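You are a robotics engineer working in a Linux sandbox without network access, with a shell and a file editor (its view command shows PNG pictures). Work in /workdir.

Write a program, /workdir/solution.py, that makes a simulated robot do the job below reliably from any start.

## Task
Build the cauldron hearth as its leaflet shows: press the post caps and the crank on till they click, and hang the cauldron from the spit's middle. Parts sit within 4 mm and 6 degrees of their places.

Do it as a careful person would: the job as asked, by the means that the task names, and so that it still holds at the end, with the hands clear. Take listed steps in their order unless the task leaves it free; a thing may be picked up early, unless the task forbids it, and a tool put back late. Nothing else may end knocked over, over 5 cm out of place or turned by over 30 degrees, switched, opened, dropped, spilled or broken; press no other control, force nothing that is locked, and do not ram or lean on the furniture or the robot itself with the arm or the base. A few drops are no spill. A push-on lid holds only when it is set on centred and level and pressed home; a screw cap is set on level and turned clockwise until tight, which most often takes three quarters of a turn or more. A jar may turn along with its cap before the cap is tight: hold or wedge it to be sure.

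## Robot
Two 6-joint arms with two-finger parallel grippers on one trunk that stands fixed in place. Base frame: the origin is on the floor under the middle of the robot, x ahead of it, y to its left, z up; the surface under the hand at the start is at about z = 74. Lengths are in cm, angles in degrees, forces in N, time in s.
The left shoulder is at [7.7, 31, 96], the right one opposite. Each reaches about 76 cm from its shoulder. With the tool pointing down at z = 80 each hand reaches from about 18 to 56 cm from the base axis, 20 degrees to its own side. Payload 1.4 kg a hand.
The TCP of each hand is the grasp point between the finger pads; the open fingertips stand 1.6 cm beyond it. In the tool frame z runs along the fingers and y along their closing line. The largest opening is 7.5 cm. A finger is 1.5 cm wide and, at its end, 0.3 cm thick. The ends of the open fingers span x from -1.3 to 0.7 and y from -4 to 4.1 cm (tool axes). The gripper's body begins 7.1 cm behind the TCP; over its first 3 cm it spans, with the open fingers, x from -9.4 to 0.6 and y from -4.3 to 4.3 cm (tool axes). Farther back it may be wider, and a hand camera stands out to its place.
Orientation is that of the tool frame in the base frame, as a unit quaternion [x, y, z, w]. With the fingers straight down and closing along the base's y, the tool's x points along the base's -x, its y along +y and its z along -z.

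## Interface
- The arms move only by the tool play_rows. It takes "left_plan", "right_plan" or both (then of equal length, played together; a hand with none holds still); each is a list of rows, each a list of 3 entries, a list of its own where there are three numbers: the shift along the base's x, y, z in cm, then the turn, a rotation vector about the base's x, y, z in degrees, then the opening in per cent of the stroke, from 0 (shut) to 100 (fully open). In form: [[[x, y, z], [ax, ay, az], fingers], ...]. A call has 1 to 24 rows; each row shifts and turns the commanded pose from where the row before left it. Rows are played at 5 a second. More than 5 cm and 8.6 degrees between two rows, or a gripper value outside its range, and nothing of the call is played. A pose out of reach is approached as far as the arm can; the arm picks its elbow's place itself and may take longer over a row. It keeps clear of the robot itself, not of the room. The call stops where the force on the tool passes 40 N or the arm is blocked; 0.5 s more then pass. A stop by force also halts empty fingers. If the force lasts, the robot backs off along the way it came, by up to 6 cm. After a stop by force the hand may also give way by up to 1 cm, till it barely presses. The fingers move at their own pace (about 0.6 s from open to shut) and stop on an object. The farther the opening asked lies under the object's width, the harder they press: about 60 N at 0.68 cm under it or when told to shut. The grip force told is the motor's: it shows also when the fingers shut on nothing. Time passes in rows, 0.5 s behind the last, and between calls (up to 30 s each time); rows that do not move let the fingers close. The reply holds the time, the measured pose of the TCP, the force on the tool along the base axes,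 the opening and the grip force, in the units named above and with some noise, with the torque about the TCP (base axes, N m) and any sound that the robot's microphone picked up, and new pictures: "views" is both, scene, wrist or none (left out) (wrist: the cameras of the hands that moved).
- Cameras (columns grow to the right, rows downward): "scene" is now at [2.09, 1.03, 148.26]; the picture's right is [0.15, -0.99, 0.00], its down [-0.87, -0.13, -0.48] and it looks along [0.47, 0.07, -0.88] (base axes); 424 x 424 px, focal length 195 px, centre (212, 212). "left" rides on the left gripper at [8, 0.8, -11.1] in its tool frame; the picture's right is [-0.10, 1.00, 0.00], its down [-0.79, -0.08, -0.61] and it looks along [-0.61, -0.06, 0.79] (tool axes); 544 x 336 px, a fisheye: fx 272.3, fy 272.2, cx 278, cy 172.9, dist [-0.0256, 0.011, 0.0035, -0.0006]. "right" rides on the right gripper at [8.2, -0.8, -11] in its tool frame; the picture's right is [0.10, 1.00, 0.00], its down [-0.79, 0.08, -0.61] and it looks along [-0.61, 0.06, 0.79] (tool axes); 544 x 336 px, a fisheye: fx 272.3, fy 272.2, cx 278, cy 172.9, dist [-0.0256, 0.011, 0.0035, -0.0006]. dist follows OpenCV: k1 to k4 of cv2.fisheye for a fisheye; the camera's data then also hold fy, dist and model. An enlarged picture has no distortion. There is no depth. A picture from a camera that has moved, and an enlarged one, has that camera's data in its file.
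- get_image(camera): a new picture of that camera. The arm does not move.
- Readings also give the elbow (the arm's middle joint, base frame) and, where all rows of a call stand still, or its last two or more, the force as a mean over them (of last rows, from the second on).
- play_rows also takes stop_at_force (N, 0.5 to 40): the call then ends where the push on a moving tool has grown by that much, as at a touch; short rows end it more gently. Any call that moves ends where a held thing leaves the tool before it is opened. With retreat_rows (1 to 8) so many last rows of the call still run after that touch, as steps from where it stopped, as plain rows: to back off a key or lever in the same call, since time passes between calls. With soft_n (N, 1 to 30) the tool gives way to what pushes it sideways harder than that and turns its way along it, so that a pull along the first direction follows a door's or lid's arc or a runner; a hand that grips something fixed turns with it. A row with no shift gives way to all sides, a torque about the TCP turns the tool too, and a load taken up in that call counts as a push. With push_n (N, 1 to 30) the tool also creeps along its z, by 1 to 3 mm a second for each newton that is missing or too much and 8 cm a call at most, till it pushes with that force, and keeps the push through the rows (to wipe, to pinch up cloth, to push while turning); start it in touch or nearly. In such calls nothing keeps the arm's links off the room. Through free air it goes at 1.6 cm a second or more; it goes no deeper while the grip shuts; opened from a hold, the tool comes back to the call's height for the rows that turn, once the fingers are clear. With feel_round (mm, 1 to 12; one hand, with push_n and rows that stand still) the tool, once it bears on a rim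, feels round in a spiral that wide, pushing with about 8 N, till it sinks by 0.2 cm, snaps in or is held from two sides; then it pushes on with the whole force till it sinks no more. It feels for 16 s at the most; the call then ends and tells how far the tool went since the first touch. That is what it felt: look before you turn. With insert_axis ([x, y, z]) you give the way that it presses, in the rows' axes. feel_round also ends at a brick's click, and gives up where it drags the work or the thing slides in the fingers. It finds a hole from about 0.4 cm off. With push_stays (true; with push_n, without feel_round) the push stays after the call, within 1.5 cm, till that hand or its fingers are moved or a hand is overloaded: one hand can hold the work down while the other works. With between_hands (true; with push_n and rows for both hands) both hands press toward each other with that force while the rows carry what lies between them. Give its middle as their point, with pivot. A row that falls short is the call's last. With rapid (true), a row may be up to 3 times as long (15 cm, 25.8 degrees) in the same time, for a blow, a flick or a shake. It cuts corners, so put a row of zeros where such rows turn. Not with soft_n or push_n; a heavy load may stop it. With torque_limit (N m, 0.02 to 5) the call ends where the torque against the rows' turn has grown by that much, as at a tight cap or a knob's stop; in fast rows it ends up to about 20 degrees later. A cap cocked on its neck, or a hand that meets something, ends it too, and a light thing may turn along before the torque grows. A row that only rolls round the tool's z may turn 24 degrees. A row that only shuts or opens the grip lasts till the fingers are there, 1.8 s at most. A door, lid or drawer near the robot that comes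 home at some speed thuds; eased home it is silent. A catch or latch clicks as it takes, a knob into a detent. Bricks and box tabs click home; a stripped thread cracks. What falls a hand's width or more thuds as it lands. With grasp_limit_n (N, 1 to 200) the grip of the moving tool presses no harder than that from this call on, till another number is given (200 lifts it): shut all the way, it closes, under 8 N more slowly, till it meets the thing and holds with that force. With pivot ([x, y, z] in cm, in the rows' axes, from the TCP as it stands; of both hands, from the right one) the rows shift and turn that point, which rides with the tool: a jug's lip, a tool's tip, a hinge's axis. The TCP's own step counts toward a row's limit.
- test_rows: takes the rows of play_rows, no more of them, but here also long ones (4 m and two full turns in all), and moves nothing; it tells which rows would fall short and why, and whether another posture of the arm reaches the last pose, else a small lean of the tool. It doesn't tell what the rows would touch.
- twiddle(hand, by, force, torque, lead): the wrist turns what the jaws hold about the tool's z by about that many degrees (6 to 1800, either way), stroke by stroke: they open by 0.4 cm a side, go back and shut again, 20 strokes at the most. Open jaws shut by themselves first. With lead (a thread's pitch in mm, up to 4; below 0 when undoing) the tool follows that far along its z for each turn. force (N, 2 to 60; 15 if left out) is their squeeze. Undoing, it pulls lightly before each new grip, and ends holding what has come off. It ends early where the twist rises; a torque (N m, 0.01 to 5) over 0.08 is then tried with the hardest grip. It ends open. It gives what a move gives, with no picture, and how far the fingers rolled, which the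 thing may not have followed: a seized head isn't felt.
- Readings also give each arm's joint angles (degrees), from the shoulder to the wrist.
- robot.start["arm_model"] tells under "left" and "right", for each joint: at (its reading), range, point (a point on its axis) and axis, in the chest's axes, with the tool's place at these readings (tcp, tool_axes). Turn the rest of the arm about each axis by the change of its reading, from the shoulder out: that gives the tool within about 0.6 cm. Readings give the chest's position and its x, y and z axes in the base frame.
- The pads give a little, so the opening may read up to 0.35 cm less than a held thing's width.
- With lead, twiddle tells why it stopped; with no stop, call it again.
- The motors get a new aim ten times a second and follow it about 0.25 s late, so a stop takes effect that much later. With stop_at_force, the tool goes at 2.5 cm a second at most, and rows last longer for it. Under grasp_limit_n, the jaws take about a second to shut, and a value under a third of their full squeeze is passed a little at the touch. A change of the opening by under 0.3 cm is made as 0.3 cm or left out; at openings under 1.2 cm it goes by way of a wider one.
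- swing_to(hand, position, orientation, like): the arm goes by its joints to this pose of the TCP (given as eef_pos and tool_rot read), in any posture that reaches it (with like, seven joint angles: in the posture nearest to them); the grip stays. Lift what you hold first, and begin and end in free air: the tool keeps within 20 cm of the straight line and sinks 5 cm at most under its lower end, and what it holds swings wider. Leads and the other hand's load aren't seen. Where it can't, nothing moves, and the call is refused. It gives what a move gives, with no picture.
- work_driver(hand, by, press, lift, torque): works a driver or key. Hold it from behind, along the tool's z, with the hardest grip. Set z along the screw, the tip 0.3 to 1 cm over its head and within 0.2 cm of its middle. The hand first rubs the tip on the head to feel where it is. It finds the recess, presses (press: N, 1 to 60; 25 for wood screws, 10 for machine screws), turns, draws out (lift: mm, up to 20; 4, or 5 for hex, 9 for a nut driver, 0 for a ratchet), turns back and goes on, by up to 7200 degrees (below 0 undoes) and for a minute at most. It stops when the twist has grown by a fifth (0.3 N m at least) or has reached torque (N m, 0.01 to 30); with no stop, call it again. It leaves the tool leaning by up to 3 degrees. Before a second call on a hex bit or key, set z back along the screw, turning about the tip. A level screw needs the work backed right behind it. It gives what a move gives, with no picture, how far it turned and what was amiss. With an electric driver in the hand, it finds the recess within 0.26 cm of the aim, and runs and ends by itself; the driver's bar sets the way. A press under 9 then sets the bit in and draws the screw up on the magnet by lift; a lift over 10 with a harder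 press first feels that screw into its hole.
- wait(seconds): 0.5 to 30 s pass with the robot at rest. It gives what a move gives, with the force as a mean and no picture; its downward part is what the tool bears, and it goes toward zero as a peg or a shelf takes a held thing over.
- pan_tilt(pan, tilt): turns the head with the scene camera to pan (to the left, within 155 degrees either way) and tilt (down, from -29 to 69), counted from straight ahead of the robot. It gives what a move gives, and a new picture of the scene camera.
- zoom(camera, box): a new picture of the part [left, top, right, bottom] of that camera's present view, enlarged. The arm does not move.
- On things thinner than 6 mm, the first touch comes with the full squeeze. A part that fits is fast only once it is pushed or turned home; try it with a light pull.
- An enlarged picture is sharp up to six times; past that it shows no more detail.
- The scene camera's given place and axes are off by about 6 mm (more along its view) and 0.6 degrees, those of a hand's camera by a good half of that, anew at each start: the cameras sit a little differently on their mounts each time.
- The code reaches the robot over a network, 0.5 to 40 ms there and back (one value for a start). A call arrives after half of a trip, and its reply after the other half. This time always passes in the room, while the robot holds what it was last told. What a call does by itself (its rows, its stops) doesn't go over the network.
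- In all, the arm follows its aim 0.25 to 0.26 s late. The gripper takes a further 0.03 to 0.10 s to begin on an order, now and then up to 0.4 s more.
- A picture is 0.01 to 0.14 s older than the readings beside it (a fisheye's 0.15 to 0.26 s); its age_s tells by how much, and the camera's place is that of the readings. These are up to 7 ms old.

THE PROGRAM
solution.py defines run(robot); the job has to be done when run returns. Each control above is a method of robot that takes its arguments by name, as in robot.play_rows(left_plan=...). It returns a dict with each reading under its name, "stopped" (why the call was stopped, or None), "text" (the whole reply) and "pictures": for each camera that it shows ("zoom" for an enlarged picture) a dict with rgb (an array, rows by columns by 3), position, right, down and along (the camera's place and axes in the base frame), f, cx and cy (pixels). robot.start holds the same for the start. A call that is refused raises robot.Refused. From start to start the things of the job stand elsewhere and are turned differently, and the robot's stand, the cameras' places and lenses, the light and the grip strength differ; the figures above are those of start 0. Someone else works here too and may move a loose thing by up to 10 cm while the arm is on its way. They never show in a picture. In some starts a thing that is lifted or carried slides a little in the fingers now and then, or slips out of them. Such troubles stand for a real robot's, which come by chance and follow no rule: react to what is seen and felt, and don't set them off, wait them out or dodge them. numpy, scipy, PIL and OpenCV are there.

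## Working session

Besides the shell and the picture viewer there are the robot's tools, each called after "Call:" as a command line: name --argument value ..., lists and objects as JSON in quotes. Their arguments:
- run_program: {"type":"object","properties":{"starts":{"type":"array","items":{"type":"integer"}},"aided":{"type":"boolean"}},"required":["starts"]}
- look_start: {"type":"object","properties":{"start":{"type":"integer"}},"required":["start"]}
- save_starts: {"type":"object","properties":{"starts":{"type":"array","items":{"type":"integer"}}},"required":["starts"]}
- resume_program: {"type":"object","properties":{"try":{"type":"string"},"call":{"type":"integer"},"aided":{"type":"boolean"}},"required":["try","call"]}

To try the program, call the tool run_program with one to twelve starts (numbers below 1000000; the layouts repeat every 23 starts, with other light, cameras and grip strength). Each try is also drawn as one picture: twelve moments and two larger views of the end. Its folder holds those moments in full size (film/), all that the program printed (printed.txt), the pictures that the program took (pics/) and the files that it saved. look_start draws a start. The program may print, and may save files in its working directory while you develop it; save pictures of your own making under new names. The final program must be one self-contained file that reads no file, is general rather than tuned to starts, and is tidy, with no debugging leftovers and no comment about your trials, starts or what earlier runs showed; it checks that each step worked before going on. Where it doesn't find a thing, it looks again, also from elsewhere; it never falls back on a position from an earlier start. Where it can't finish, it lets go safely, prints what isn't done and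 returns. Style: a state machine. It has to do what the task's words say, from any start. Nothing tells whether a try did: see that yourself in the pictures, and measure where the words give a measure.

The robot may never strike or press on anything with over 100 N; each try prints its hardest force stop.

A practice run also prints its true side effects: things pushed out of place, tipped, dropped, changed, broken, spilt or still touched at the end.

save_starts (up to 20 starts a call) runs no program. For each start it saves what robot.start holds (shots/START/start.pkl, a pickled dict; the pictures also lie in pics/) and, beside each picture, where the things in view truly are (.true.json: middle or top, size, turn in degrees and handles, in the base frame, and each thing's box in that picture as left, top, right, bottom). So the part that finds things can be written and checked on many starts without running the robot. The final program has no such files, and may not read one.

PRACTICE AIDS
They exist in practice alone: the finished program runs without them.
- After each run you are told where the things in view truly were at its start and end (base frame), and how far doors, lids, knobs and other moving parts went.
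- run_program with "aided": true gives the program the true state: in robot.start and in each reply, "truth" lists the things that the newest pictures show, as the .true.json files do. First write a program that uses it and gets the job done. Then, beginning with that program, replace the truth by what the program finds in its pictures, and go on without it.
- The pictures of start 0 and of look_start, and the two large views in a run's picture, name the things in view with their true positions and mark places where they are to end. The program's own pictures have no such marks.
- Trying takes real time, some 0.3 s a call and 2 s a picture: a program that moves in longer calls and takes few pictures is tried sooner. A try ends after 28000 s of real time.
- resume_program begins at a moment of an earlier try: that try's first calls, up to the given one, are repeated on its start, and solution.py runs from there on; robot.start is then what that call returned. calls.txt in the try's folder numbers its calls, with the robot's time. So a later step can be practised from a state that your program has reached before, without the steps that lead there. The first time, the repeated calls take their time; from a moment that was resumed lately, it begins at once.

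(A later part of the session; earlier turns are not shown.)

```bash
cd /workdir && cat src/60_arm.py src/65_seats.py src/68_plan.py src/70_search.py
```

```text
# ---------------------------------------------------------------- the arms

class Setback(Exception):
    """A step went wrong; the job takes stock and tries again."""


def camera_pose(picture):
    axes = np.c_[picture["right"], picture["down"], picture["along"]]
    return pose(Rotation.from_matrix(axes).as_matrix(), picture["position"])


# Where a camera looks, in the tool frame, to see past the fingers; and the ways the hand may be turned for it.
PAST_FINGERS = unit((-0.33, 0, 0.94))
GLANCES = np.array([aim(yaw, pitch, roll) for yaw in range(-140, 141, 20) for pitch in range(-15, 61, 15)
                    for roll in range(-30, 31, 15)])


class Arm:
    """One arm: where its hand truly is, what it has been told, and what it holds."""

    def __init__(self, robot, world, name):
        self.robot, self.world, self.name = robot, world, name
        self.side = 1 if name == "left" else -1
        self.chain = Chain(self.side)
        self.lens = {key: robot.start["pictures"][name][key] for key in ("f", "cx", "cy")}
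        self.frame_size = np.array(np.shape(robot.start["pictures"][name]["rgb"])[1::-1])
        self.command = self.tool(robot.start)
        mount = inverse(self.command) @ camera_pose(robot.start["pictures"][name])
        self.calibration = Calibration(self.chain, mount)
        self.bias, self.lag, self.opening = pose(), np.zeros(6), STROKE
        self.held = self.other = None
        self.sounds = ""
        self.read(robot.start)

    def tool(self, reply):
        return pose(Rotation.from_quat(reply[self.name + "_tool_rot"]).as_matrix(), reply[self.name + "_eef_pos"])

    def read(self, reply):
        self.reading, self.width = self.tool(reply), reply[self.name + "_width"]
        self.force = np.array(reply.get(self.name + "_mean force", reply[self.name + "_ft_force"]))
        self.q = self.chain.inverse(self.reading)
        self.hand = Frame(self.bias @ self.calibration.truth(self.q))
        if self.held:
            self.held.parent = self.hand

    def dots(self):
        links, sizes = arm_balls(self.chain, self.q[None])
        return ball_dots(np.r_[links[0], hand_centres(self.hand.T[None], self.width)[0]], np.r_[sizes, BALLS[:, 3]])

    def load(self):
        return carry(self.held.local, self.held.shape.dots[::6]) if self.held else None

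    def screens(self, margin):
        half = self.width / 2 + 0.1
        return [Frame(shift(0, y, 0), self.hand, shape, margin) for y, shape in zip((half, -half, 0), PIECES)]

    # -- moving

    def play(self, commands, rest=2, **options):
        """Play commanded poses and some rows at rest; tells why it was stopped, if it was."""
        rows, percent = [], float(np.clip(100 * self.opening / STROKE, 0, 100))
        for T in list(commands) + [None] * rest:
            x = np.zeros(6) if T is None else twist(T, self.command)
            self.command = nudge(self.command, x)
            rows.append([x[:3].tolist(), np.degrees(x[3:]).tolist(), percent])
        for chunk in np.array_split(np.arange(len(rows)), (len(rows) + 23) // 24):
            reply = self.robot.play_rows(**{self.name + "_plan": [rows[i] for i in chunk]}, **options)
            self.read(reply)
            self.sounds += reply["text"] if "click" in reply["text"] else ""
            if reply["stopped"]:
                self.command = nudge(self.reading, self.lag)
                return reply["stopped"]
        return None

    def at_ease(self):
        """Note how far the command leads the hand, now that nothing touches it."""
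        self.lag = twist(self.command, self.reading)

    def order(self, T):
        """The command that brings the hand to a true pose if nothing is in its way."""
        q = self.calibration.posture(inverse(self.bias) @ T)
        if leeway(q) < -2:
            raise Setback("a pose is out of reach")
        return nudge(self.chain.forward(q), self.lag)

    def line(self, poses, step):
        """Commands along straight lines through true poses."""
        commands = [self.command]
        for T in poses:
            start = commands[-1]
            x = twist(self.order(T), start)
            n = int(max(np.linalg.norm(x[:3]), np.degrees(np.linalg.norm(x[3:])) / 2.5) / step) + 1
            commands += [nudge(start, x * k / n) for k in range(1, n + 1)]
        return commands[1:]

    def press(self, *poses, step=0.5, **options):
        """Aim the hand through poses that it may be kept from reaching."""
        stopped = self.play(self.line(poses, step), 3, **options)
        if stopped:
            raise Setback(stopped)

    def glide(self, *poses, step=1.0, **options):
        """Move straight through free air."""
        self.press(*poses, step=step, **options)
        self.at_ease()

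    def travel(self, T, margin=2.0):
        """Go to a pose round whatever is in the way."""
        goal, space = self.calibration.posture(T), Space(self)
        path = None
        for room in (margin, margin / 2) if leeway(goal) > -1 else ():
            path = space.route(goal, room) if path is None else path
        if path is None:
            raise Setback("no way leads there")
        self.bias = pose()
        stopped = self.play([nudge(U, self.lag) for U in self.chain.forward(path)])
        if stopped:
            raise Setback(stopped)
        self.at_ease()

    def park(self, margin=2.5):
        T = pose(aim(20 * self.side), (26, 42 * self.side, 101))
        if gap(T, self.hand.T)[0] > 4:
            self.travel(T, margin)

    def open(self, width, **options):
        self.opening = min(width, STROKE)
        self.play([], 4, **options)

    # -- looking

    def look(self, point, radius):
        """An enlarged picture of what lies within a radius of a point."""
        camera = Frame(self.calibration.mount, self.hand)
        x, y, z = d = carry(inverse(camera.T), point)
        f, off_axis = self.lens["f"], max(np.hypot(x, y), 1e-6)
        centre = np.array([self.lens["cx"], self.lens["cy"]]) + f * np.arctan2(off_axis, z) * d[:2] / off_axis
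        half = int(np.clip(f * np.arctan2(radius, np.linalg.norm(d)), 50, 160))
        left, top = np.clip(centre, half, self.frame_size - half).astype(int) - half
        box = [int(v) for v in (left, top, left + 2 * half, top + 2 * half)]
        picture = self.robot.zoom(camera=self.name, box=box)["pictures"]["zoom"]
        view = View(self.name, picture, camera, self.screens(0.1) + self.other.screens(0.4))
        view.doubt = self.calibration.doubt(self.q)
        return view

    def viewpoints(self, point, distance, margin, but=()):
        """Poses from which the camera sees a point, the camera's places, and what speaks against each."""
        eye = self.calibration.mount[:3, 3]
        T = pose(GLANCES, point - GLANCES @ (eye + distance * PAST_FINGERS))
        space, eyes = Space(self, alone=True), carry(T, eye)
        cost = space.cost(T, self.width, margin, self.load())
        live = np.isfinite(cost)
        cost[live] += 8 * Space(self, but, alone=True).screened(eyes[live], point, 1.5)
        cost[live] += np.abs(self.calibration.posture(T[live]) - self.q).max(1) / 100
        return T, eyes, cost

    def refine(self, views, parts, slack=0.5):
        """Fit the hand and some parts to views just taken; gives the support of the slab and of each part."""
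        things, bodies = self.world.things(), [self.world.slab] + parts
        free = [Free(self.hand, views[0].doubt)] + [Free(part, part.doubt) for part in parts]
        for body, variable in zip(bodies, free):
            edges = Edges(views[0], body, things)
            if len(edges) > 25:
                reach = slack * views[0].f / np.linalg.norm(edges.world.mean(0) - views[0].camera.T[:3, 3])
                take_shift([edges], best_shift([edges], reach), variable)
        edges = fit([(view, body) for body in bodies for view in views], free, things, (12, 8, 5, 3, 3))
        self.bias = self.hand.T @ inverse(self.calibration.truth(self.q))
        for part, variable in zip(parts, free[1:]):
            part.doubt = variable.covariance + spread(0.05, 0.7)
        return [support([e for e in edges if e.body is body]) for body in bodies]

    def calibrate(self):
        """Look at the slab from many postures and learn how the readings differ from the truth."""
        slab, calibration = self.world.slab, self.calibration
        for attempt in range(16):
            known = len(calibration.views)
            if known == 10:
                break
            margin = 5.0 if known < 2 else 3.0
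            T, eyes, cost = self.viewpoints(slab.T[:3, 3], self.world.rng.uniform(22, 28) + 3 * (known < 2), margin)
            cost[(eyes - slab.T[:3, 3])[:, 2] < 15] = np.inf
            choice = self.world.rng.permutation(np.flatnonzero(cost < cost.min() + (0.3 if known < 2 else 2.5)))[:60]
            postures = calibration.posture(T[choice])
            news = [np.linalg.slogdet(calibration.doubt(q))[1] - np.abs(q - self.q).max() / 150 for q in postures]
            self.travel(T[choice[np.argmax(news)]], margin - 1)
            view = self.look(slab.T[:3, 3], 12)
            given, best = view.camera.T, (0.6, None, None)
            for roll in (0, -3, 3) if known < 3 else (0,):
                camera = view.camera = Frame(given)
                free = Free(camera, spread(1, 4))
                camera.T = given @ pose(turn(EZ, roll))
                for reach in (60 if known < 5 else 20, 9):
                    edges = [Edges(view, slab, [])]
                    take_shift(edges, best_shift(edges, reach), free)
                edges = fit([(view, slab)], [free], self.world.things(), (12, 9, 7, 5, 3, 2), 600)
                best = max(best, (support(edges), camera.T, free.covariance), key=lambda b: b[0])
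            if best[1] is not None:
                calibration.learn(self.q, best[1], best[2] / 2)
                self.hand = Frame(calibration.truth(self.q))
        return len(calibration.views) > 5


# ---------------------------------------------------------------- where the parts belong

class Seat:
    """A part's place in the model.

    The part comes in along way (in its own axes). Its tip meets the opening when it has depth left to go;
    it is carried there from stand_off short of its place. turns are the angles about its own z at which
    it may be put on, each with its drawback. The fingers let go when it has leave left to go;
    back is the z of the face on which their tips may press it home, and their opening for that."""

    def __init__(self, kind, base, local, depth, stand_off, way=-EZ, tip=(0, 0, 0), push=5.0, clicks=False,
                 turns=((0, 0.0),), leave=0.0, back=None):
        self.kind, self.base, self.local, self.part = kind, base, local, None
        self.turns, self.turn, self.leave, self.back = turns, 0, leave, back
        self.depth, self.stand_off, self.push, self.clicks = depth, stand_off, push, clicks
        self.local_way, self.tip = np.array(way, float), np.array(tip, float)

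    @property
    def bases(self):
        """The parts that it rests on."""
        return [self.base.part] if isinstance(self.base, Seat) else []

    @property
    def T(self):
        if not isinstance(self.base, Seat):
            return self.base.T @ self.local
        nominal = self.base.T
        return (self.base.kind.nearest(self.base.part.T, nominal) if self.base.part else nominal) @ self.turned()

    def turned(self):
        return self.local @ pose(turn(EZ, self.turn))

    @property
    def way(self):
        return self.T[:3, :3] @ self.local_way

    def short(self, distance):
        return shift(-distance * self.way) @ self.T

    def course(self):
        """The part's poses from its place outward."""
        return [self.short(d) for d in (self.leave, self.depth, self.stand_off)]

    def watch(self):
        T = self.course()[-2]
        return carry(T, self.tip), self.way, T

    def costs(self, grips, space):
        """For each grip the least that speaks against it here, and the turn and the twin that go with that."""
        costs = []
        for self.turn, drawback in self.turns:
            costs.append(grips.costs(space, self.course(), LEAVE_SLACK, self.watch()) + drawback)
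        best = np.hstack(costs).argmin(1)
        return np.hstack(costs).min(1), np.array(self.turns)[best // costs[0].shape[1], 0], best % costs[0].shape[1]


class SpitSeat(Seat):
    """The spit lies in the forks as the posts happen to lean."""

    def __init__(self, kind, slab, posts):
        super().__init__(kind, slab, pose(ALONG_Y, (RECESS[0], 0, SPIT_HEIGHT)), 1.4, 4.0, way=EY)
        self.posts = posts

    @property
    def bases(self):
        return [seat.part for seat in self.posts]

    @property
    def T(self):
        nominal = self.base.T @ self.local
        if not all(self.bases):
            return nominal
        left, right = (carry(post.T, (0, 0, SPIT_HEIGHT + HOLE_DEPTH)) for post in self.bases)
        return pose(turn_onto(nominal[:3, 2], left - right) @ nominal[:3, :3], (left + right) / 2)


class HookSeat(Seat):
    """The hook leans and passes under the spit, rises behind it, and the pot swings in under it."""

    # From the seat outward: the lean, and the x and z of the spit's axis in the cauldron's frame.
    COURSE = ((7, 0, HOOK_HEIGHT), (7, 0.05, 8.7), (20, 0.05, 8.7), (40, 0.05, 8.7), (40, 0.25, 8.1), (40, 1.0, 7.8),
              (40, 1.7, 8.3), (40, 1.7, 9.6), (40, 1.1, 10.7), (40, 0, 11.2), (40, -2.0, 11.2), (40, -4.0, 11.0))
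    MIRRORED = ((0, 0, HOOK_HEIGHT), (0, 0.05, 8.7), (0, 0.25, 8.1), (0, 1.0, 7.8), (0, 2.5, 7.8), (0, 4.5, 7.8))

    def course(self):
        pivot = self.T @ shift(0, 0, HOOK_HEIGHT)
        return [pivot @ pose(turn(EY, -lean)) @ shift(-x, 0, -z)
                for lean, x, z in (self.MIRRORED if self.turn else self.COURSE)]


def make_seats(world):
    """The seats in the order of the leaflet's steps."""
    kinds, slab = world.kinds, world.slab

    def on_slab(name, place, z, depth, stand_off, R=np.eye(3), **more):
        return Seat(kinds[name], slab, pose(R, (*place, z)), depth, stand_off, **more)

    def log(dx, z, depth):
        return on_slab("log", np.add(WOODPILE, (dx, 0)), z, depth, 5.5 - z, ALONG_Y, way=EY, push=2.5)

    def on_spit(name, z, depth, **more):
        return Seat(kinds[name], spit, pose(turn(EZ, 90), (0, 0, z)), depth, depth + 2.5, way=EZ, **more)

    posts = [on_slab("post", socket, -HOLE_DEPTH, HOLE_DEPTH, 5.0) for socket in SOCKETS]
    spit = SpitSeat(kinds["spit"], slab, posts)
    hook = inverse(pose(ALONG_Y)) @ pose(turn(EZ, 180), (0, 0, -HOOK_HEIGHT))
    return [on_slab("flame", RECESS, -RECESS_DEPTH, RECESS_DEPTH, 4.5),
            on_slab("ring", RECESS, 0, 2.0 - RECESS_DEPTH, 5.5),
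            log(0.71, 0.7, 1.9), log(-0.71, 0.7, 1.9), log(0, 1.91, 0.5),
            on_slab("toadstool", TOADSTOOL_HOLE, -HOLE_DEPTH, HOLE_DEPTH, 4.5),
            on_slab("pumpkin", PUMPKIN_HOLE, -HOLE_DEPTH, HOLE_DEPTH, 4.5),
            *posts, spit,
            *[Seat(kinds["cap"], post, shift(0, 0, POST_LENGTH - CAP_DEPTH), CAP_DEPTH, 3.5, push=12, clicks=True,
                   back=(1.34, 1.2)) for post in posts],
            on_spit("big gear", -9.23, 2.76, tip=(0, 0, 0.39), push=2.5, back=(-0.39, 3.7)),
            on_spit("little gear", -10.03, 1.96, tip=(0, 0, 0.39), push=2.5, leave=0.7, back=(-0.39, 2.2)),
            on_spit("crank", -10.45, 1.15, push=12, clicks=True, back=(-1.61, 0),
                    turns=[(a, abs(a) / 45) for a in (0, 45, -45, 90, -90, 135, -135)]),
            HookSeat(kinds["cauldron"], spit, hook, 1.0, 4.0, tip=(0, 0, HOOK_HEIGHT), turns=((0, 0.0), (180, 25.0)))]


def plan_pick(arms, part, seat, barred):
    """The arm, the grip and its twin with which a part is best taken to its seat; None if there are none.

    barred are the hand poses, in the part's frame, that have been tried in vain."""
    grips, lift = part.kind.grips, [shift(0, 0, h) @ part.T for h in (0, 1.5, 3)]
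    picks, places, best = {}, {}, (np.inf, None)
    for arm in arms:
        space = Space(arm, [part], alone=True)
        picks[arm] = grips.costs(space, lift, TAKE_SLACK) + grips.drawbacks[:, None]
        for T in barred:
            picks[arm] += 4 * (np.abs(part.T @ grips.poses - T).max((2, 3)) < 0.6)
        places[arm] = seat.costs(grips, space)[0]
        total = picks[arm].min(1) + places[arm]
        best = min(best, (total.min(), (arm, total.argmin())), key=lambda b: b[0])
    for arm in arms:
        if picks[arm].min() + places[arm.other].min() + PASSING_COST < best[0]:
            passing = Handover(arm, grips, picks[arm].min(1), arm.other, grips, places[arm.other] + grips.drawbacks)
            if passing.cost + PASSING_COST < best[0]:
                best = (passing.cost + PASSING_COST, (arm, passing.give))
    if best[1] is None:
        return None
    arm, k = best[1]
    return arm, k, picks[arm][k].argmin()


# ---------------------------------------------------------------- finding the parts

class Finder:
    """Finds the slab and the parts with the head's camera, and makes sure of each with a hand's."""

    def __init__(self, robot, world, arms):
        self.robot, self.world, self.arms = robot, world, arms
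        self.head = self.camera = None

    def overview(self):
        """The table as the head sees it, put together from six enlarged pictures."""
        for arm in self.arms:
            arm.park()
        if self.head is None:
            self.head = self.robot.pan_tilt(pan=0, tilt=58)["pictures"]["scene"]
            self.camera = Frame(camera_pose(self.head))
        x, y, z = carry(inverse(camera_pose(self.head)), (46, 6, SLAB_TOP))
        side = np.shape(self.head["rgb"])[0] // 4
        middle = np.array([self.head["cx"], self.head["cy"]]) + self.head["f"] * np.array([x, y]) / z
        left, top = (int(v) for v in np.clip(middle - (1.5 * side, side), 0, (side, 2 * side)))
        tiles = [[self.robot.zoom(camera="scene", box=[u, v, u + side, v + side])["pictures"]["zoom"]
                  for u in range(left, left + 3 * side, side)] for v in (top, top + side)]
        picture = dict(tiles[0][0], rgb=np.vstack([np.hstack([tile["rgb"] for tile in row]) for row in tiles]))
        return View("scene", picture, self.camera, [s for arm in self.arms for s in arm.screens(1.0)])

    def survey(self):
        """Find the slab and the leaflet, and have a first guess at each loose part."""
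        view = self.overview()
        if not self.world.find_slab(view):
            return False
        self.world.colours(view)
        self.world.find_leaflet(view)
        for part in self.world.parts:
            if not part.found:
                guesses = self.guesses(part, view)
                if guesses and guesses[0][0] > 0.75:
                    part.T, part.found = guesses[0][1], True
        return True

    def guesses(self, part, view):
        """Poses at which one view may show a part, with their worth; the best first."""
        colours, guesses = self.world.colours(view, part), []
        for spot in self.world.spots(part, colours)[:5]:
            agreement, edge_support = self.world.locate(part, [colours], spot)
            if agreement > 0.15:
                guesses.append((agreement + edge_support, part.T))
                if agreement > 0.5 and edge_support > 0.7:
                    break
        return sorted(guesses, key=lambda g: -g[0])

    def peer(self, point, radius, distance, part, before=()):
        """A view of a point from a free hand, from another side than the views before it."""
        best = (np.inf, None, None)
        for arm in self.arms:
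            if not arm.held and not (before and before[0].source != arm.name):
                T, eyes, cost = arm.viewpoints(point, distance, 2.0, [part])
                rays = unit(eyes - point)
                cost += ((np.degrees(np.arcsin(rays[:, 2])) - 52) / 20) ** 2 + 4 * (rays[:, 2] < 0.45)
                for view in before:
                    cost += 8 * np.maximum(rays @ unit(view.camera.T[:3, 3] - point) - 0.5, 0)
                cost += np.linalg.norm(point[:2] - arm.chain.foot[:2]) / 15
                best = min(best, (cost.min(), arm, T[cost.argmin()]), key=lambda b: b[0])
        _, arm, T = best
        if arm is None:
            if distance > 35:
                raise Setback("no hand can look there")
            return self.peer(point, radius, distance + 6, part, before)
        if not arm.other.held:
            arm.other.park()
        arm.travel(T)
        return arm.look(point, radius)

    def inspect(self, part):
        """Look at the place of a part from two sides and settle how it lies; tells whether it is there."""
        spot, guess, views = part.middle, part.T, []
        for _ in range(2):
            views.append(self.peer(spot, part.shape.radius + 2.5, 17 + part.shape.radius, part, views))
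        agreement, edge_support = self.world.locate(part, [self.world.colours(v, part) for v in views], spot, [guess])
        part.found = part.sure = agreement > 0.3 and edge_support > 0.4
        return part.found

    def sweep(self):
        """Views of the whole table from the hands, beginning with what the head can't see."""
        points = carry(self.world.slab.T, [(x, y, BOARD_Z) for x in (12, -1, -14) for y in range(-40, 41, 16)])
        around = points[:, None] + circle(4, 1.0, 8)
        unseen = self.overview().hidden(around.reshape(-1, 3), self.world.things()).reshape(len(points), -1).sum(1)
        for point in points[np.argsort(-unseen, kind="stable")]:
            views = []
            for _ in range(2):
                views.append(self.peer(point, 12, 27, None, views))
                yield views[-1]

    def find(self, part):
        """Make sure of a part's pose, wherever it has got to; tells whether that worked."""
        if part.found and self.inspect(part):
            return True
        tried = []
        for view in chain([self.overview()], self.sweep()):
            for worth, part.T in self.guesses(part, view)[:3]:
                if worth > 0.6 and all(np.linalg.norm(part.middle - p) > 1.5 for p in tried):
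                    tried.append(part.middle)
                    part.found = True
                    if self.inspect(part):
                        return True
        return False
```

```bash
cd /workdir && cat src/80_job.py lab/dev.py dev.sh; cat lab/v.py
```

```text
# ---------------------------------------------------------------- the job

SQUEEZE = 45


class Job:
    """The state machine: each state is a method that returns the next one."""

    def __init__(self, robot):
        self.world = World(make_kinds())
        self.arms = [Arm(robot, self.world, name) for name in ("left", "right")]
        self.arms[0].other, self.arms[1].other = self.arms[::-1]
        self.finder = Finder(robot, self.world, self.arms)
        self.seats = make_seats(self.world)
        self.seat = self.part = self.arm = self.grip = self.twin = None
        self.barred, self.setbacks = [], 0

    def run(self, state):
        while state:
            try:
                state = state()
            except Setback as setback:
                print("setback:", setback)
                state = self.recover

    # -- taking stock

    def survey(self):
        return self.calibrate if self.finder.survey() else None

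    def calibrate(self):
        for arm in self.arms:
            arm.other.park()
            if not arm.calibrate():
                return None
        return self.inspect

    def inspect(self):
        loose = [part for part in self.world.parts if not part.sure]
        for part in sorted(loose, key=lambda p: (not p.found, p.middle[1])):
            self.finder.find(part)
        return self.choose

    def choose(self):
        self.seat = next((seat for seat in self.seats if not seat.part), None)
        if self.seat is None:
            return self.finish
        spare = [p for p in self.world.parts if p.kind is self.seat.kind and not p.seat]
        self.part = min(spare, key=lambda p: (not p.found, np.linalg.norm(p.middle - self.seat.T[:3, 3])))
        if not self.part.sure and not self.finder.find(self.part):
            raise Setback(f"the {self.part.kind.name} isn't to be found")
        return self.pick

    # -- taking a part

    def sight(self, arm, parts, point=None):
        """Measure some parts and the hand that looks at them; the first part has to be where it is thought to be."""
        part = parts[0]
        views = [arm.look(part.middle, part.shape.radius + 1.5)]
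        if point is not None and np.linalg.norm(point - part.middle) + part.shape.radius > 5:
            views.insert(0, arm.look(point, 3.5))
        if arm.refine(views, parts)[1] < 0.4:
            part.sure = False
            raise Setback(f"the {part.kind.name} isn't where it was")

    def take(self, arm, grips, k, twin):
        """Close in on the part and grip it."""
        part, grip, width = self.part, grips.poses[k, twin], grips.widths[k]
        arm.open(width + TAKE_SLACK)
        arm.travel(part.T @ grip @ shift(0, 0, -grips.stand_offs[k]))
        self.sight(arm, [part])
        arm.glide(part.T @ grip @ shift(0, 0, -grips.stand_offs[k]), part.T @ grip @ shift(0, 0, -2))
        self.sight(arm, [part])
        arm.glide(part.T @ grip @ shift(0, 0, -1.5))
        arm.glide(part.T @ grip, step=0.5, stop_at_force=10)
        if gap(arm.hand.T, part.T @ grip)[0] > 0.12:
            arm.press(part.T @ grip)
        arm.open(0, grasp_limit_n=SQUEEZE)
        arm.play([], 3)
        if not -0.6 < arm.width - width < 0.3:
            part.sure = False
            arm.open(width + TAKE_SLACK)
            arm.glide(arm.hand.T @ shift(0, 0, -grips.stand_offs[k]))
            raise Setback(f"the fingers missed the {part.kind.name}")
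        miss = twist(inverse(arm.hand.T) @ part.T @ grip, pose()) * (1, 0, 1, 0, 1, 0)
        part.parent, part.local = arm.hand, nudge(pose(), miss) @ inverse(grip)
        part.doubt, arm.held, self.arm = spread((0.15, 0.08, 0.15), 3), part, arm
        self.grip = width

    def pick(self):
        plan = plan_pick(self.arms, self.part, self.seat, self.barred)
        if plan is None:
            self.part.sure = False
            raise Setback(f"no grip suits the {self.part.kind.name}")
        arm, k, twin = plan
        arm.other.park()
        self.barred.append(self.part.T @ self.part.kind.grips.poses[k, twin])
        self.take(arm, self.part.kind.grips, k, twin)
        arm.glide(shift(0, 0, 3) @ arm.hand.T, step=0.6, stop_at_force=20)
        return self.carry

    def present_grip(self):
        return Grips(self.part.kind, inverse(self.part.local)[None], np.array([self.grip]), np.zeros(1))

    def carry(self):
        arm, seat = self.arm, self.seat
        self.sight(arm, [self.part])
        grips = self.present_grip()
        (cost,), (seat.turn,), (twin,) = seat.costs(grips, Space(arm, alone=True))
        if cost > PASSING_COST + 4:
            takes = self.part.kind.grips
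            costs = seat.costs(takes, Space(arm.other, [self.part], alone=True))[0] + takes.drawbacks
            passing = Handover(arm, grips, np.zeros(1), arm.other, takes, costs)
            if passing.cost + PASSING_COST < cost:
                return lambda: self.hand_over(passing)
            if np.isinf(cost):
                raise Setback(f"the {self.part.kind.name} can't be put on as it is held")
            seat.costs(grips, Space(arm, alone=True))
        arm.other.park()
        arm.travel(seat.course()[-1] @ grips.poses[0, twin])
        return self.hang if isinstance(seat, HookSeat) else self.insert

    def hand_over(self, passing):
        giver, width, stand_off = self.arm, self.grip, self.present_grip().stand_offs[0]
        giver.travel(passing.offer)
        self.sight(giver, [self.part])
        self.part.doubt = spread(0.3, 1.5)
        self.take(giver.other, passing.takes, *passing.take)
        giver.held = None
        giver.open(width + LEAVE_SLACK + 0.3)
        giver.glide(giver.hand.T @ shift(0, 0, -stand_off - 2))
        giver.park()
        return self.carry

    # -- putting it on

    def aim(self, short):
        """The hand's pose that has the part so far short of its seat."""
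        return self.part.kind.nearest(self.seat.short(short), self.part.T) @ inverse(self.part.local)

    def left_to_go(self):
        return float((self.seat.T[:3, 3] - self.part.T[:3, 3]) @ self.seat.way)

    def sight_seat(self):
        self.sight(self.arm, [self.part] + self.seat.bases, self.seat.watch()[0])

    def insert(self):
        arm, seat = self.arm, self.seat
        self.sight_seat()
        arm.glide(self.aim(seat.stand_off), self.aim(seat.depth + 1.2))
        for _ in range(3):
            self.sight_seat()
            arm.glide(self.aim(seat.depth + 0.5))
        for attempt in range(10):
            lead = self.feel()
            if lead is None:
                return self.push
            self.wiggle(lead, attempt)
        raise Setback(f"the {self.part.kind.name} doesn't go in")

    def feel(self):
        """Move in till the part is engaged (None) or held up; then gives how far short of the seat the hand aims."""
        arm, seat = self.arm, self.seat
        short = self.left_to_go() - 0.25
        while self.left_to_go() > seat.depth - min(0.4, 0.6 * seat.depth):
            arm.press(self.aim(short))
            if self.left_to_go() - short > 0.22:
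                return short if self.left_to_go() > seat.depth - min(0.4, 0.6 * seat.depth) else None
            short -= 0.15
        return None

    def wiggle(self, short, attempt):
        arm, seat, part = self.arm, self.seat, self.part
        lead = self.left_to_go() - short
        self.sight_seat()
        if attempt == 0:
            ray = unit(carry(part.T, seat.tip) - (arm.hand.T @ arm.calibration.mount)[:3, 3])
            part.T = shift(ray * np.clip((self.left_to_go() - seat.depth) / (ray @ seat.way), -0.4, 0.4)) @ part.T
        middle = self.aim(self.left_to_go() - lead)
        a, b = (turn_onto(EZ, seat.way) @ turn(EZ, 70 * attempt))[:, :2].T
        k = np.arange(1, 22)[:, None]
        arm.press(*[shift(d) @ middle for d in 0.5 * np.sin(k * np.pi / 3) * a + 0.3 * np.sin(k * np.pi / 10.5) * b], step=3)

    def push(self):
        arm, seat = self.arm, self.seat
        arm.sounds = ""
        for lead in np.arange(0.5, seat.push / 5 + 0.6, 0.5):
            for _ in range(6):
                before = self.left_to_go()
                arm.press(self.aim(max(before, seat.leave + 0.3 * bool(seat.leave)) - lead))
                if before - self.left_to_go() < 0.1 or self.left_to_go() < seat.leave + 0.1:
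                    break
            if arm.sounds or not seat.clicks and self.left_to_go() < seat.leave + 0.15:
                break
        return self.release

    def hang(self):
        arm, seat = self.arm, self.seat
        for k in range(len(seat.course()) - 1, -1, -1):
            if k > 0:
                self.sight_seat()
            arm.glide(seat.course()[k] @ inverse(self.part.local), step=0.5)
        return self.release

    def release(self):
        arm, part, grips = self.arm, self.part, self.present_grip()
        arm.press(arm.hand.T)
        arm.open(self.grip + LEAVE_SLACK)
        arm.held = None
        part.attach(self.world.slab)
        part.doubt = spread(0.15, 2.5)
        arm.glide(arm.hand.T @ shift(0, 0, -grips.stand_offs[0]), step=0.7)
        return self.check

    def check(self):
        seat, part = self.seat, self.part
        self.sight(self.arm, [part] + seat.bases)
        if part.kind.round:
            part.T = part.kind.nearest(part.T, seat.T)
        seat.part, part.seat, self.barred = part, seat, []
        return self.choose

    def recover(self):
        return None

    def finish(self):
        for arm in self.arms:
            arm.park()


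def run(robot):
    job = Job(robot)
    job.run(job.survey)


# ================= development wrapper (not part of the final program)
import pickle,time,os,traceback,sys
from PIL import Image
np.set_printoptions(precision=2,suppress=True,linewidth=190)
NAME={'flame':'flame light','ring':'fire ring','toadstool':'little toadstool','pumpkin':'little pumpkin','cap':'post cap','cauldron':'hook cauldron','log':'fire log','post':'forked post','spit':'spit bar','big gear':'big spit gear','little gear':'little spit gear','crank':'spit crank'}
class D: n=0;truth={};log=[];job=None;pics=0;verbose=1;t0=time.time();state='';ctx='';maps=0
def say(*a,v=1):
    line=' '.join(('%.2f'%x if isinstance(x,float) else str(x)) for x in a)
    open('full.txt','a').write('%d %s\n'%(D.n,line))
    if v<=D.verbose: print(D.n,line)
class Proxy:
    def __init__(s,r): s._r=r;s.start=r.start;s.Refused=r.Refused
    def __getattr__(s,name):
        def f(**kw):
            r=getattr(s._r,name)(**kw);D.n+=1
            if 'truth' in r: D.truth=r['truth']
            if name=='play_rows':
                extra=[l for l in r['text'].split('\n') if not l.startswith(('left','right','chest','head','time','truth'))]
                if extra: say('  >',' | '.join(extra)[:260],v=2)
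            return r
        return f
def true_of(part):
    t=[t for t in D.truth if t['name']==NAME[part.kind.name]]
    return min(t,key=lambda t:np.linalg.norm(t['centre']-part.middle)) if t else None
def vs_truth(part):
    t=true_of(part)
    if not t: return ''
    w=D.job.world;tilt=angle(part.T[:3,2],EZ)
    return 'est-true %s tilt %.1f/%s'%(part.middle+D.off-t['centre'],tilt,t['tilt'])
D.off=np.zeros(3)
def draw(view,edges,size=400):
    k=size/max(view.rgb.shape[:2]);im=cv2.resize((255*(view.rgb/255.)**.8).astype(np.uint8),None,fx=k,fy=k,interpolation=cv2.INTER_AREA)
    for e in edges:
        if e.view is view and len(e):
            good=np.abs(e.miss())<1.5 if hasattr(e,'found') else np.ones(len(e),bool)
            for p,g in zip(e.pixels[::2],good[::2]): cv2.circle(im,tuple(np.round(((p+.5)*k-.5)*16).astype(int)),12,(0,255,255) if g else (255,0,255),-1,cv2.LINE_AA,4)
    cv2.putText(im,'%d %s'%(D.n,D.state),(4,14),0,.45,(255,255,0));return im
def snap(views,bodies):
    os.makedirs('dbg',exist_ok=True)
    for i,v in enumerate(views):
        E=[Edges(v,b,D.job.world.things()) for b in bodies]
        for e in E:
            if len(e): e.measure(3)
        Image.fromarray(draw(v,E)).save('dbg/%04d_%d.jpg'%(D.n,i),quality=88)
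def wrap(cls,name):
    def deco(f):
        old=getattr(cls,name);setattr(cls,name,lambda s,*a,**k:f(old,s,*a,**k))
    return deco
@wrap(Arm,'refine')
def _(old,s,views,parts,*a,**k):
    h,l=s.hand.T.copy(),[p.local.copy() for p in parts];r=old(s,views,parts,*a,**k);snap(views,[s.world.slab]+parts)
    x=twist(parts[0].local,l[0]);j=D.job
    say('  see',parts[0].kind.name,np.array(r),'hand',twist(s.hand.T,h)[:3],'part',x[:3],np.degrees(x[3:]).round(1),vs_truth(parts[0]),v=2);return r
@wrap(Arm,'read')
def _(old,s,r):
    old(s,r);j=D.job
    D.log.append((D.n,s.name,D.state,s.q,s.command,s.force,np.array(r[s.name+'_torque']),s.width))
    if j and j.part is not None and s.held is j.part and D.state in('insert','push','release','hang'):
        T=j.part.kind.nearest(j.seat.T,j.part.T);x=twist(j.part.T,T)
        say('   at',x[:3],np.degrees(x[3:]).round(1),'F',s.force.round(1),'w',s.width,v=3)
@wrap(Calibration,'learn')
def _(old,s,q,c,cov):
    x=twist(c,s.truth(q)@s.mount);old(s,q,c,cov);say('  cal',q.round(),x[:3],np.degrees(x[3:]),v=3)
def dump(name,obj):
    class P(pickle.Pickler):
        def persistent_id(s,o):
            if isinstance(o,Proxy): return ('robot',)
            if isinstance(o,Kind): return ('kind',o.name)
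            for k in D.job.world.kinds.values():
                if o is k.shape: return ('shape',k.name)
            if isinstance(o,type) and o.__name__ in globals() and globals()[o.__name__] is o and o.__module__==Frame.__module__: return ('class',o.__name__)
    with open(name,'wb') as f: P(f).dump(obj)
def load(name,robot,K):
    class U(pickle.Unpickler):
        def persistent_load(s,i): return robot if i[0]=='robot' else K[i[1]] if i[0]=='kind' else K[i[1]].shape if i[0]=='shape' else globals()[i[1]]
    return U(open(name,'rb')).load()
@wrap(Finder,'inspect')
def _(old,s,part):
    D.keep=[];r=old(s,part);say('inspect',part.kind.name,r,np.array(D.last),part.middle.round(1),vs_truth(part),v=1 if not r else 2);return r
@wrap(World,'locate')
def _(old,s,part,maps,spot,*a,**k):
    r=D.last=old(s,part,maps,spot,*a,**k)
    if len(maps)>1:
        snap([m.view for m in maps],[part]);os.makedirs('loc',exist_ok=True);V=[]
        for m in maps: v=View.__new__(View);v.__dict__=dict(m.view.__dict__,tone=None);V.append(v)
        dump('loc/%04d.pkl'%D.n,(s,part,V,spot,true_of(part),D.off))
    else: say('  guess',part.kind.name,np.array(r),part.middle.round(1),v=3)
    return r
_plan=plan_pick
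def plan_pick(arms,part,seat,barred):
    r=_plan(arms,part,seat,barred)
    if r: a,k,t=r;G=part.kind.grips;say('plan',part.kind.name,a.name,'w',G.widths[k],'pad',carry(G.poses[k,0],(0,0,.9)).round(1),'z',(part.T@G.poses[k,t])[:3,2].round(1),'off',G.stand_offs[k],v=2)
    return r
def run(robot):
    px=Proxy(robot);D.verbose=CFG.get('v',1)
    if CFG.get('resume'):
        job,name,D.n,D.off=load(CFG['resume'],px,make_kinds());state=getattr(job,CFG.get('state',name))
        fresh=make_seats(job.world)
        if len(fresh)==len(job.seats):
            for a,b in zip(job.seats,fresh): a.__dict__.update({k:v for k,v in b.__dict__.items() if k not in('base','part','posts','turn')})
    else: job=Job(px);state=job.survey
    D.job=job;os.makedirs('ck',exist_ok=True)
    if 'only' in CFG: job.seats=[s for i,s in enumerate(job.seats) if i in CFG['only']]
    if 'prep' in CFG: state=CFG['prep'](job,state) or state
    def traced(state):
        def f():
            D.state=state.__name__;t=time.time()
            if D.state in CFG.get('stop',()): return None
            if D.state in('choose','inspect','carry','insert','hang','push','recover'): dump('ck/%04d_%s.pkl'%(D.n,D.state),(job,D.state,D.n,D.off))
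            nxt=state()
            if D.state=='survey' and D.truth:
                t0=[t for t in D.truth if t['name']=='spit crank']
                if t0: D.off=np.r_[np.array(t0[0]['centre'][:2])+(1.1,21)-job.world.slab.T[:2,3],0]
            if D.state=='check':
                x=twist(job.part.T,job.part.kind.nearest(job.seat.T,job.part.T));say('placed',job.part.kind.name,x[:3],np.degrees(x[3:]).round(1),vs_truth(job.part),'%ds'%(time.time()-D.t0))
            else: say('-',D.state,'%.0fs'%(time.time()-t),v=2)
            return traced(nxt) if nxt else None
        return f
    old=Job.recover;Job.recover=lambda s:traced(old.__get__(s))()
    try: job.run(traced(state))
    except Exception: print(traceback.format_exc()[-1200:])
    pickle.dump(D.log,open('log.pkl','wb'));say('end','%ds'%(time.time()-D.t0))
#!/bin/bash
# dev.sh "python dict items"  [extra.py]
cd /workdir; (cat src/*.py lab/dev.py $2; echo "CFG=dict($1)") > solution.py; python3 -m py_compile solution.py
import glob,pickle,sys
for _f in [f.split('/')[-1][:-3] for f in sorted(glob.glob('/workdir/src/*.py'))]:
    exec(compile(open(f'/workdir/src/{_f}.py').read(),_f,'exec'))
from PIL import Image
np.set_printoptions(precision=2,suppress=True,linewidth=170)
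def loadv(run):
    log=pickle.load(open(run+'/log.pkl','rb'))
    F=sorted(glob.glob(run+'/pics/*zoom.png'),key=lambda f:int(f.split('/')[-1].split('_')[0]));out=[]
    for f,n in zip(F,[n for n in sorted(log) if n>0 and log[n]['call'][0]=='zoom']):
        e=log[n];c=dict(e['pictures']['zoom']);c['rgb']=np.array(Image.open(f).convert('RGB'))
        T=pose(Rotation.from_matrix(np.c_[c['right'],c['down'],c['along']]).as_matrix(),c['position'])
        v=View(c,Frame(T));v.T0=T.copy();v.cam=e['call'][1]['camera'];v.state=e['state'];v.n=n;v.tag=e.get('tag');out.append(v)
    return log,out
def draw(view,edges,scale=2,crop=None,pad=25):
    im=cv2.resize(view.rgb,None,fx=scale,fy=scale,interpolation=cv2.INTER_CUBIC)
    for e in edges:
        if e.view is not view or not len(e): continue
        good=np.abs(e.miss())<1.2 if hasattr(e,'found') else np.ones(len(e),bool)
        for p,g in zip(e.pixels,good):
            cv2.circle(im,tuple(np.round(((p+.5)*scale-.5)*16).astype(int)),14,(0,255,255) if g else (255,0,255),-1,cv2.LINE_AA,4)
    if crop:
        P=np.vstack([e.pixels for e in edges if e.view is view and len(e)]);lo=np.maximum((P.min(0)-pad)*scale,0).astype(int);hi=((P.max(0)+pad)*scale).astype(int)
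        im=im[lo[1]:hi[1],lo[0]:hi[0]]
    return im
def sheet(ims,fn,cols=3,size=None):
    if size: ims=[cv2.resize(i,None,fx=size/max(i.shape[:2]),fy=size/max(i.shape[:2]),interpolation=cv2.INTER_AREA if size<max(i.shape[:2]) else cv2.INTER_CUBIC) for i in ims]
    w=max(i.shape[1] for i in ims);h=max(i.shape[0] for i in ims);M=np.zeros((h*((len(ims)+cols-1)//cols),w*cols,3),np.uint8)
    for k,i in enumerate(ims): M[k//cols*h:k//cols*h+i.shape[0],k%cols*w:k%cols*w+i.shape[1]]=i
    Image.fromarray(M).save(fn)
def loadt(run):
    log,V=loadv(run)
    for v in V:
        if v.cam!='scene': v.hand=Frame(v.state[v.cam+'_true'].copy());v.camera=Frame(v.state[v.cam+'_mount'].copy(),v.hand)
    return log,V
def rect(v,o,a,b,ra,rb,ppc,grid=1,title=''):
    o,a,b=map(lambda x:np.array(x,float),(o,a,b))
    us=ra[0]+(np.arange(int((ra[1]-ra[0])*ppc))+.5)/ppc;vs=rb[1]-(np.arange(int((rb[1]-rb[0])*ppc))+.5)/ppc
    uv=v.project(o+us[None,:,None]*a+vs[:,None,None]*b).astype(np.float32)
    im=cv2.remap((255*(v.rgb/255.)**.7).astype(np.uint8),uv,None,cv2.INTER_CUBIC);ov=im.copy()
    for u in np.arange(np.ceil(ra[0]/grid)*grid,ra[1],grid):
        x=int(round((u-ra[0])*ppc-.5));cv2.line(ov,(x,0),(x,im.shape[0]),(0,255,255));cv2.putText(im,'%g'%u,(x+1,10),0,.35,(255,255,255))
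    for w in np.arange(np.ceil(rb[0]/grid)*grid,rb[1],grid):
        y=int(round((rb[1]-w)*ppc-.5));cv2.line(ov,(0,y),(im.shape[1],y),(0,255,255));cv2.putText(im,'%g'%w,(1,y-1),0,.35,(255,255,255))
    im=cv2.addWeighted(im,.72,ov,.28,0);cv2.putText(im,title,(20,25),0,.5,(255,255,0));return im
def facing(v,p): 
    d=np.array(p)-v.camera.T[:3,3];return unit(np.cross(d,EZ))
def pack(ims,fn,W=1500):
    x=y=h=0;P=[]
    for i in ims:
        if x+i.shape[1]>W: x=0;y+=h;h=0
        P.append((x,y));x+=i.shape[1]+3;h=max(h,i.shape[0]+3)
    M=np.zeros((y+h,W,3),np.uint8)
    for (x,y),i in zip(P,ims): M[y:y+i.shape[0],x:x+i.shape[1]]=i
    Image.fromarray(M).save(fn)
```

```bash
cd /workdir && ls runs/016_start3 runs/016_start3/film; head -60 runs/016_start3/full.txt | cut -c1-170; ls runs/016_start3/pics | head -80 | tr '\n' ' '
```

```text
runs/016_start3:
calls.txt
ck
dbg
film
film.png
full.txt
loc
log.pkl
pics
printed.txt
solution.py

runs/016_start3/film:
00_0s.png
01_45s.png
02_87s.png
03_136s.png
04_196s.png
05_285s.png
06_361s.png
07_513s.png
08_707s.png
09_876s.png
10_1022s.png
11_1195s.png
9   guess cauldron [0.52 0.38] [66.8 -4.2 76.3]
9   guess cauldron [0.19 0.45] [28.1 43.2 77.9]
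9   guess cauldron [0. 0.] [28.1 43.2 77.9]
9   guess cauldron [0.15 0.21] [ 54.2 -44.   76. ]
9   guess cauldron [0.24 0.65] [29.3 28.7 79.9]
9   guess pumpkin [0.88 0.83] [ 30.1 -10.5  76.9]
9   guess toadstool [0.48 0.84] [ 38.6 -14.8  77.4]
9   guess toadstool [0.51 0.52] [ 53.7 -25.4  75.1]
9   guess toadstool [0.53 0.32] [ 47.8 -39.7  75. ]
9   guess cap [0.75 0.85] [54.2 48.8 75.1]
9   guess cap [0.37 0.86] [54.3 37.  76.1]
9   guess cap [0.27 0.7 ] [ 47.1 -41.5  75. ]
9   guess flame [0.76 0.96] [54.  20.3 76.8]
9   guess ring [0.49 0.36] [28.2 27.7 77.4]
9   guess ring [0.56 0.55] [34.2 12.6 79.5]
9   guess ring [0.23 0.  ] [54.  67.2 74.7]
9   guess ring [0.81 0.71] [29.4 44.4 75.6]
9 - survey 11s
11   cal [15. 30. 79. 66. 76. 16.] [ 0.2  -0.26  0.17] [ 0.77  2.27 -0.43]
13   cal [ 48.   8. 122.  27. 116. -12.] [-0.05 -0.07 -0.12] [ 0.42 -0.17  0.07]
15   cal [ 3. 39. 87. 51. 57. 27.] [-0.01 -0.25 -0.06] [-0.06 -0.07 -0.2 ]
17   cal [  2.  26. 110.  31.  58.  49.] [-0.11 -0.04 -0.05] [-0.11  0.02 -0.1 ]
19   cal [  0.  20. 110.  37.  58.  48.] [0.   0.   0.05] [-0.06 -0.01  0.04]
21   cal [ 36.  45.  58.  78. 104.  18.] [-0.02  0.01 -0.15] [-0.11 -0.28  0.34]
23   cal [ 42.  56.  52.  81. 108. -18.] [ 0.03  0.02 -0.17] [-0.2   0.08  0.3 ]
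25   cal [ 50.  50.  70.  68. 121. -12.] [ 0.06  0.07 -0.11] [-0.02  0.1   0.19]
27   cal [ 51.  47.  68.  73. 121. -10.] [ 0.01 -0.03 -0.11] [0.15 0.   0.05]
29   cal [ 49.  41.  73.  69. 120.  10.] [-0.12 -0.07 -0.01] [ 0.2  -0.1  -0.35]
32   cal [46. 42. 67. 50. 90. 44.] [-0.52  0.04  0.15] [-0.63 -0.34 -2.82]
34   cal [ 68.  33.  91.  31. 122.   7.] [-0.29  0.05 -0.25] [0.2  0.39 0.48]
36   cal [31. 54. 62. 46. 60. 57.] [-0.01 -0.03 -0.02] [0.04 0.06 0.08]
38   cal [ 40.  31. 105.  12.  80. 104.] [ 0.12 -0.2   0.03] [-0.23  0.07 -0.19]
40   cal [ 62.  62.  36.  68. 120.  41.] [-0.08  0.04 -0.15] [ 0.03 -0.01 -0.07]
42   cal [42. 57. 37. 73. 82. 60.] [-0.14  0.09 -0.01] [-0.15 -0.11  0.19]
44   cal [41. 62. 35. 69. 82. 60.] [-0.07  0.09  0.03] [-0.14  0.06  0.17]
46   cal [41. 63. 34. 69. 82. 59.] [-0.09  0.07  0.01] [-0.04 -0.04  0.12]
48   cal [41. 61. 37. 69. 81. 59.] [-0.02  0.03 -0.06] [-0.18 -0.11 -0.04]
50   cal [41. 61. 36. 69. 81. 59.] [-0.02  0.02  0.  ] [-0.08 -0.05 -0.01]
50 - calibrate 38s
54 inspect toadstool True [0.56 0.9 ] [ 38.5 -15.1  77.4] est-true [-0.14 -0.34 -0.  ] tilt 0.6/0
58 inspect pumpkin True [0.74 0.6 ] [ 29.6 -10.6  77.2] est-true [-0.3  -0.11 -0.03] tilt 0.5/0
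63 inspect cauldron False [0.58 0.15] [66.9 -3.1 76.2] est-true [ 37.68 -31.71  -3.68] tilt 110.1/0
70   guess cauldron [0.52 0.43] [67.2 -5.9 76. ]
70   guess cauldron [0. 0.] [67.2 -5.9 76. ]
70   guess cauldron [0. 0.] [67.2 -5.9 76. ]
70   guess cauldron [0.25 0.73] [29.3 28.8 79.9]
70   guess cauldron [0.28 0.7 ] [29.3 28.7 79.9]
74 inspect cauldron False [0.09 0.59] [29.2 28.8 79.9] est-true [-0.04  0.14 -0.04] tilt 1.2/0
80 inspect cauldron False [0.63 0.17] [67.2 -4.  76. ] est-true [ 38.01 -32.58  -3.93] tilt 107.2/0
89   guess cauldron [0. 0.] [67.2 -4.  76. ]
89   guess cauldron [0. 0.] [67.2 -4.  76. ]
89   guess cauldron [0. 0.] [67.2 -4.  76. ]
92   guess cauldron [0. 0.] [67.2 -4.  76. ]
92   guess cauldron [0. 0.] [67.2 -4.  76. ]
94   guess cauldron [0. 0.] [67.2 -4.  76. ]
94   guess cauldron [0. 0.] [67.2 -4.  76. ]
97   guess cauldron [0. 0.] [67.2 -4.  76. ]
97   guess cauldron [0. 0.] [67.2 -4.  76. ]
103   guess cauldron [0.53 0.17] [54.7 68.4 75.8]
108 inspect cauldron False [-0.66  0.07] [54.9 68.4 75.9] est-true [25.63 39.75 -4.02] tilt 108.0/0
000_left.json 000_left.png 000_right.json 000_right.png 000_scene.json 000_scene.png 004_scene.json 004_scene.png 005_zoom.json 005_zoom.png 006_zoom.json 006_zoom.png 007_zoom.json 007_zoom.png 008_zoom.json 008_zoom.png 009_zoom.json 009_zoom.png 010_zoom.json 010_zoom.png 013_zoom.json 013_zoom.png 015_zoom.json 015_zoom.png 018_zoom.json 018_zoom.png 020_zoom.json 020_zoom.png 022_zoom.json 022_zoom.png 025_zoom.json 025_zoom.png 027_zoom.json 027_zoom.png 030_zoom.json 030_zoom.png 032_zoom.json 032_zoom.png 034_zoom.json 034_zoom.png 039_zoom.json 039_zoom.png 041_zoom.json 041_zoom.png 044_zoom.json 044_zoom.png 046_zoom.json 046_zoom.png 049_zoom.json 049_zoom.png 051_zoom.json 051_zoom.png 054_zoom.json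 054_zoom.png 056_zoom.json 056_zoom.png 058_zoom.json 058_zoom.png 061_zoom.json 061_zoom.png 063_zoom.json 063_zoom.png 066_zoom.json 066_zoom.png 068_zoom.json 068_zoom.png 071_zoom.json 071_zoom.png 074_zoom.json 074_zoom.png 078_zoom.json 078_zoom.png 080_zoom.json 080_zoom.png 081_zoom.json 081_zoom.png 082_zoom.json 082_zoom.png 083_zoom.json 083_zoom.png 
```

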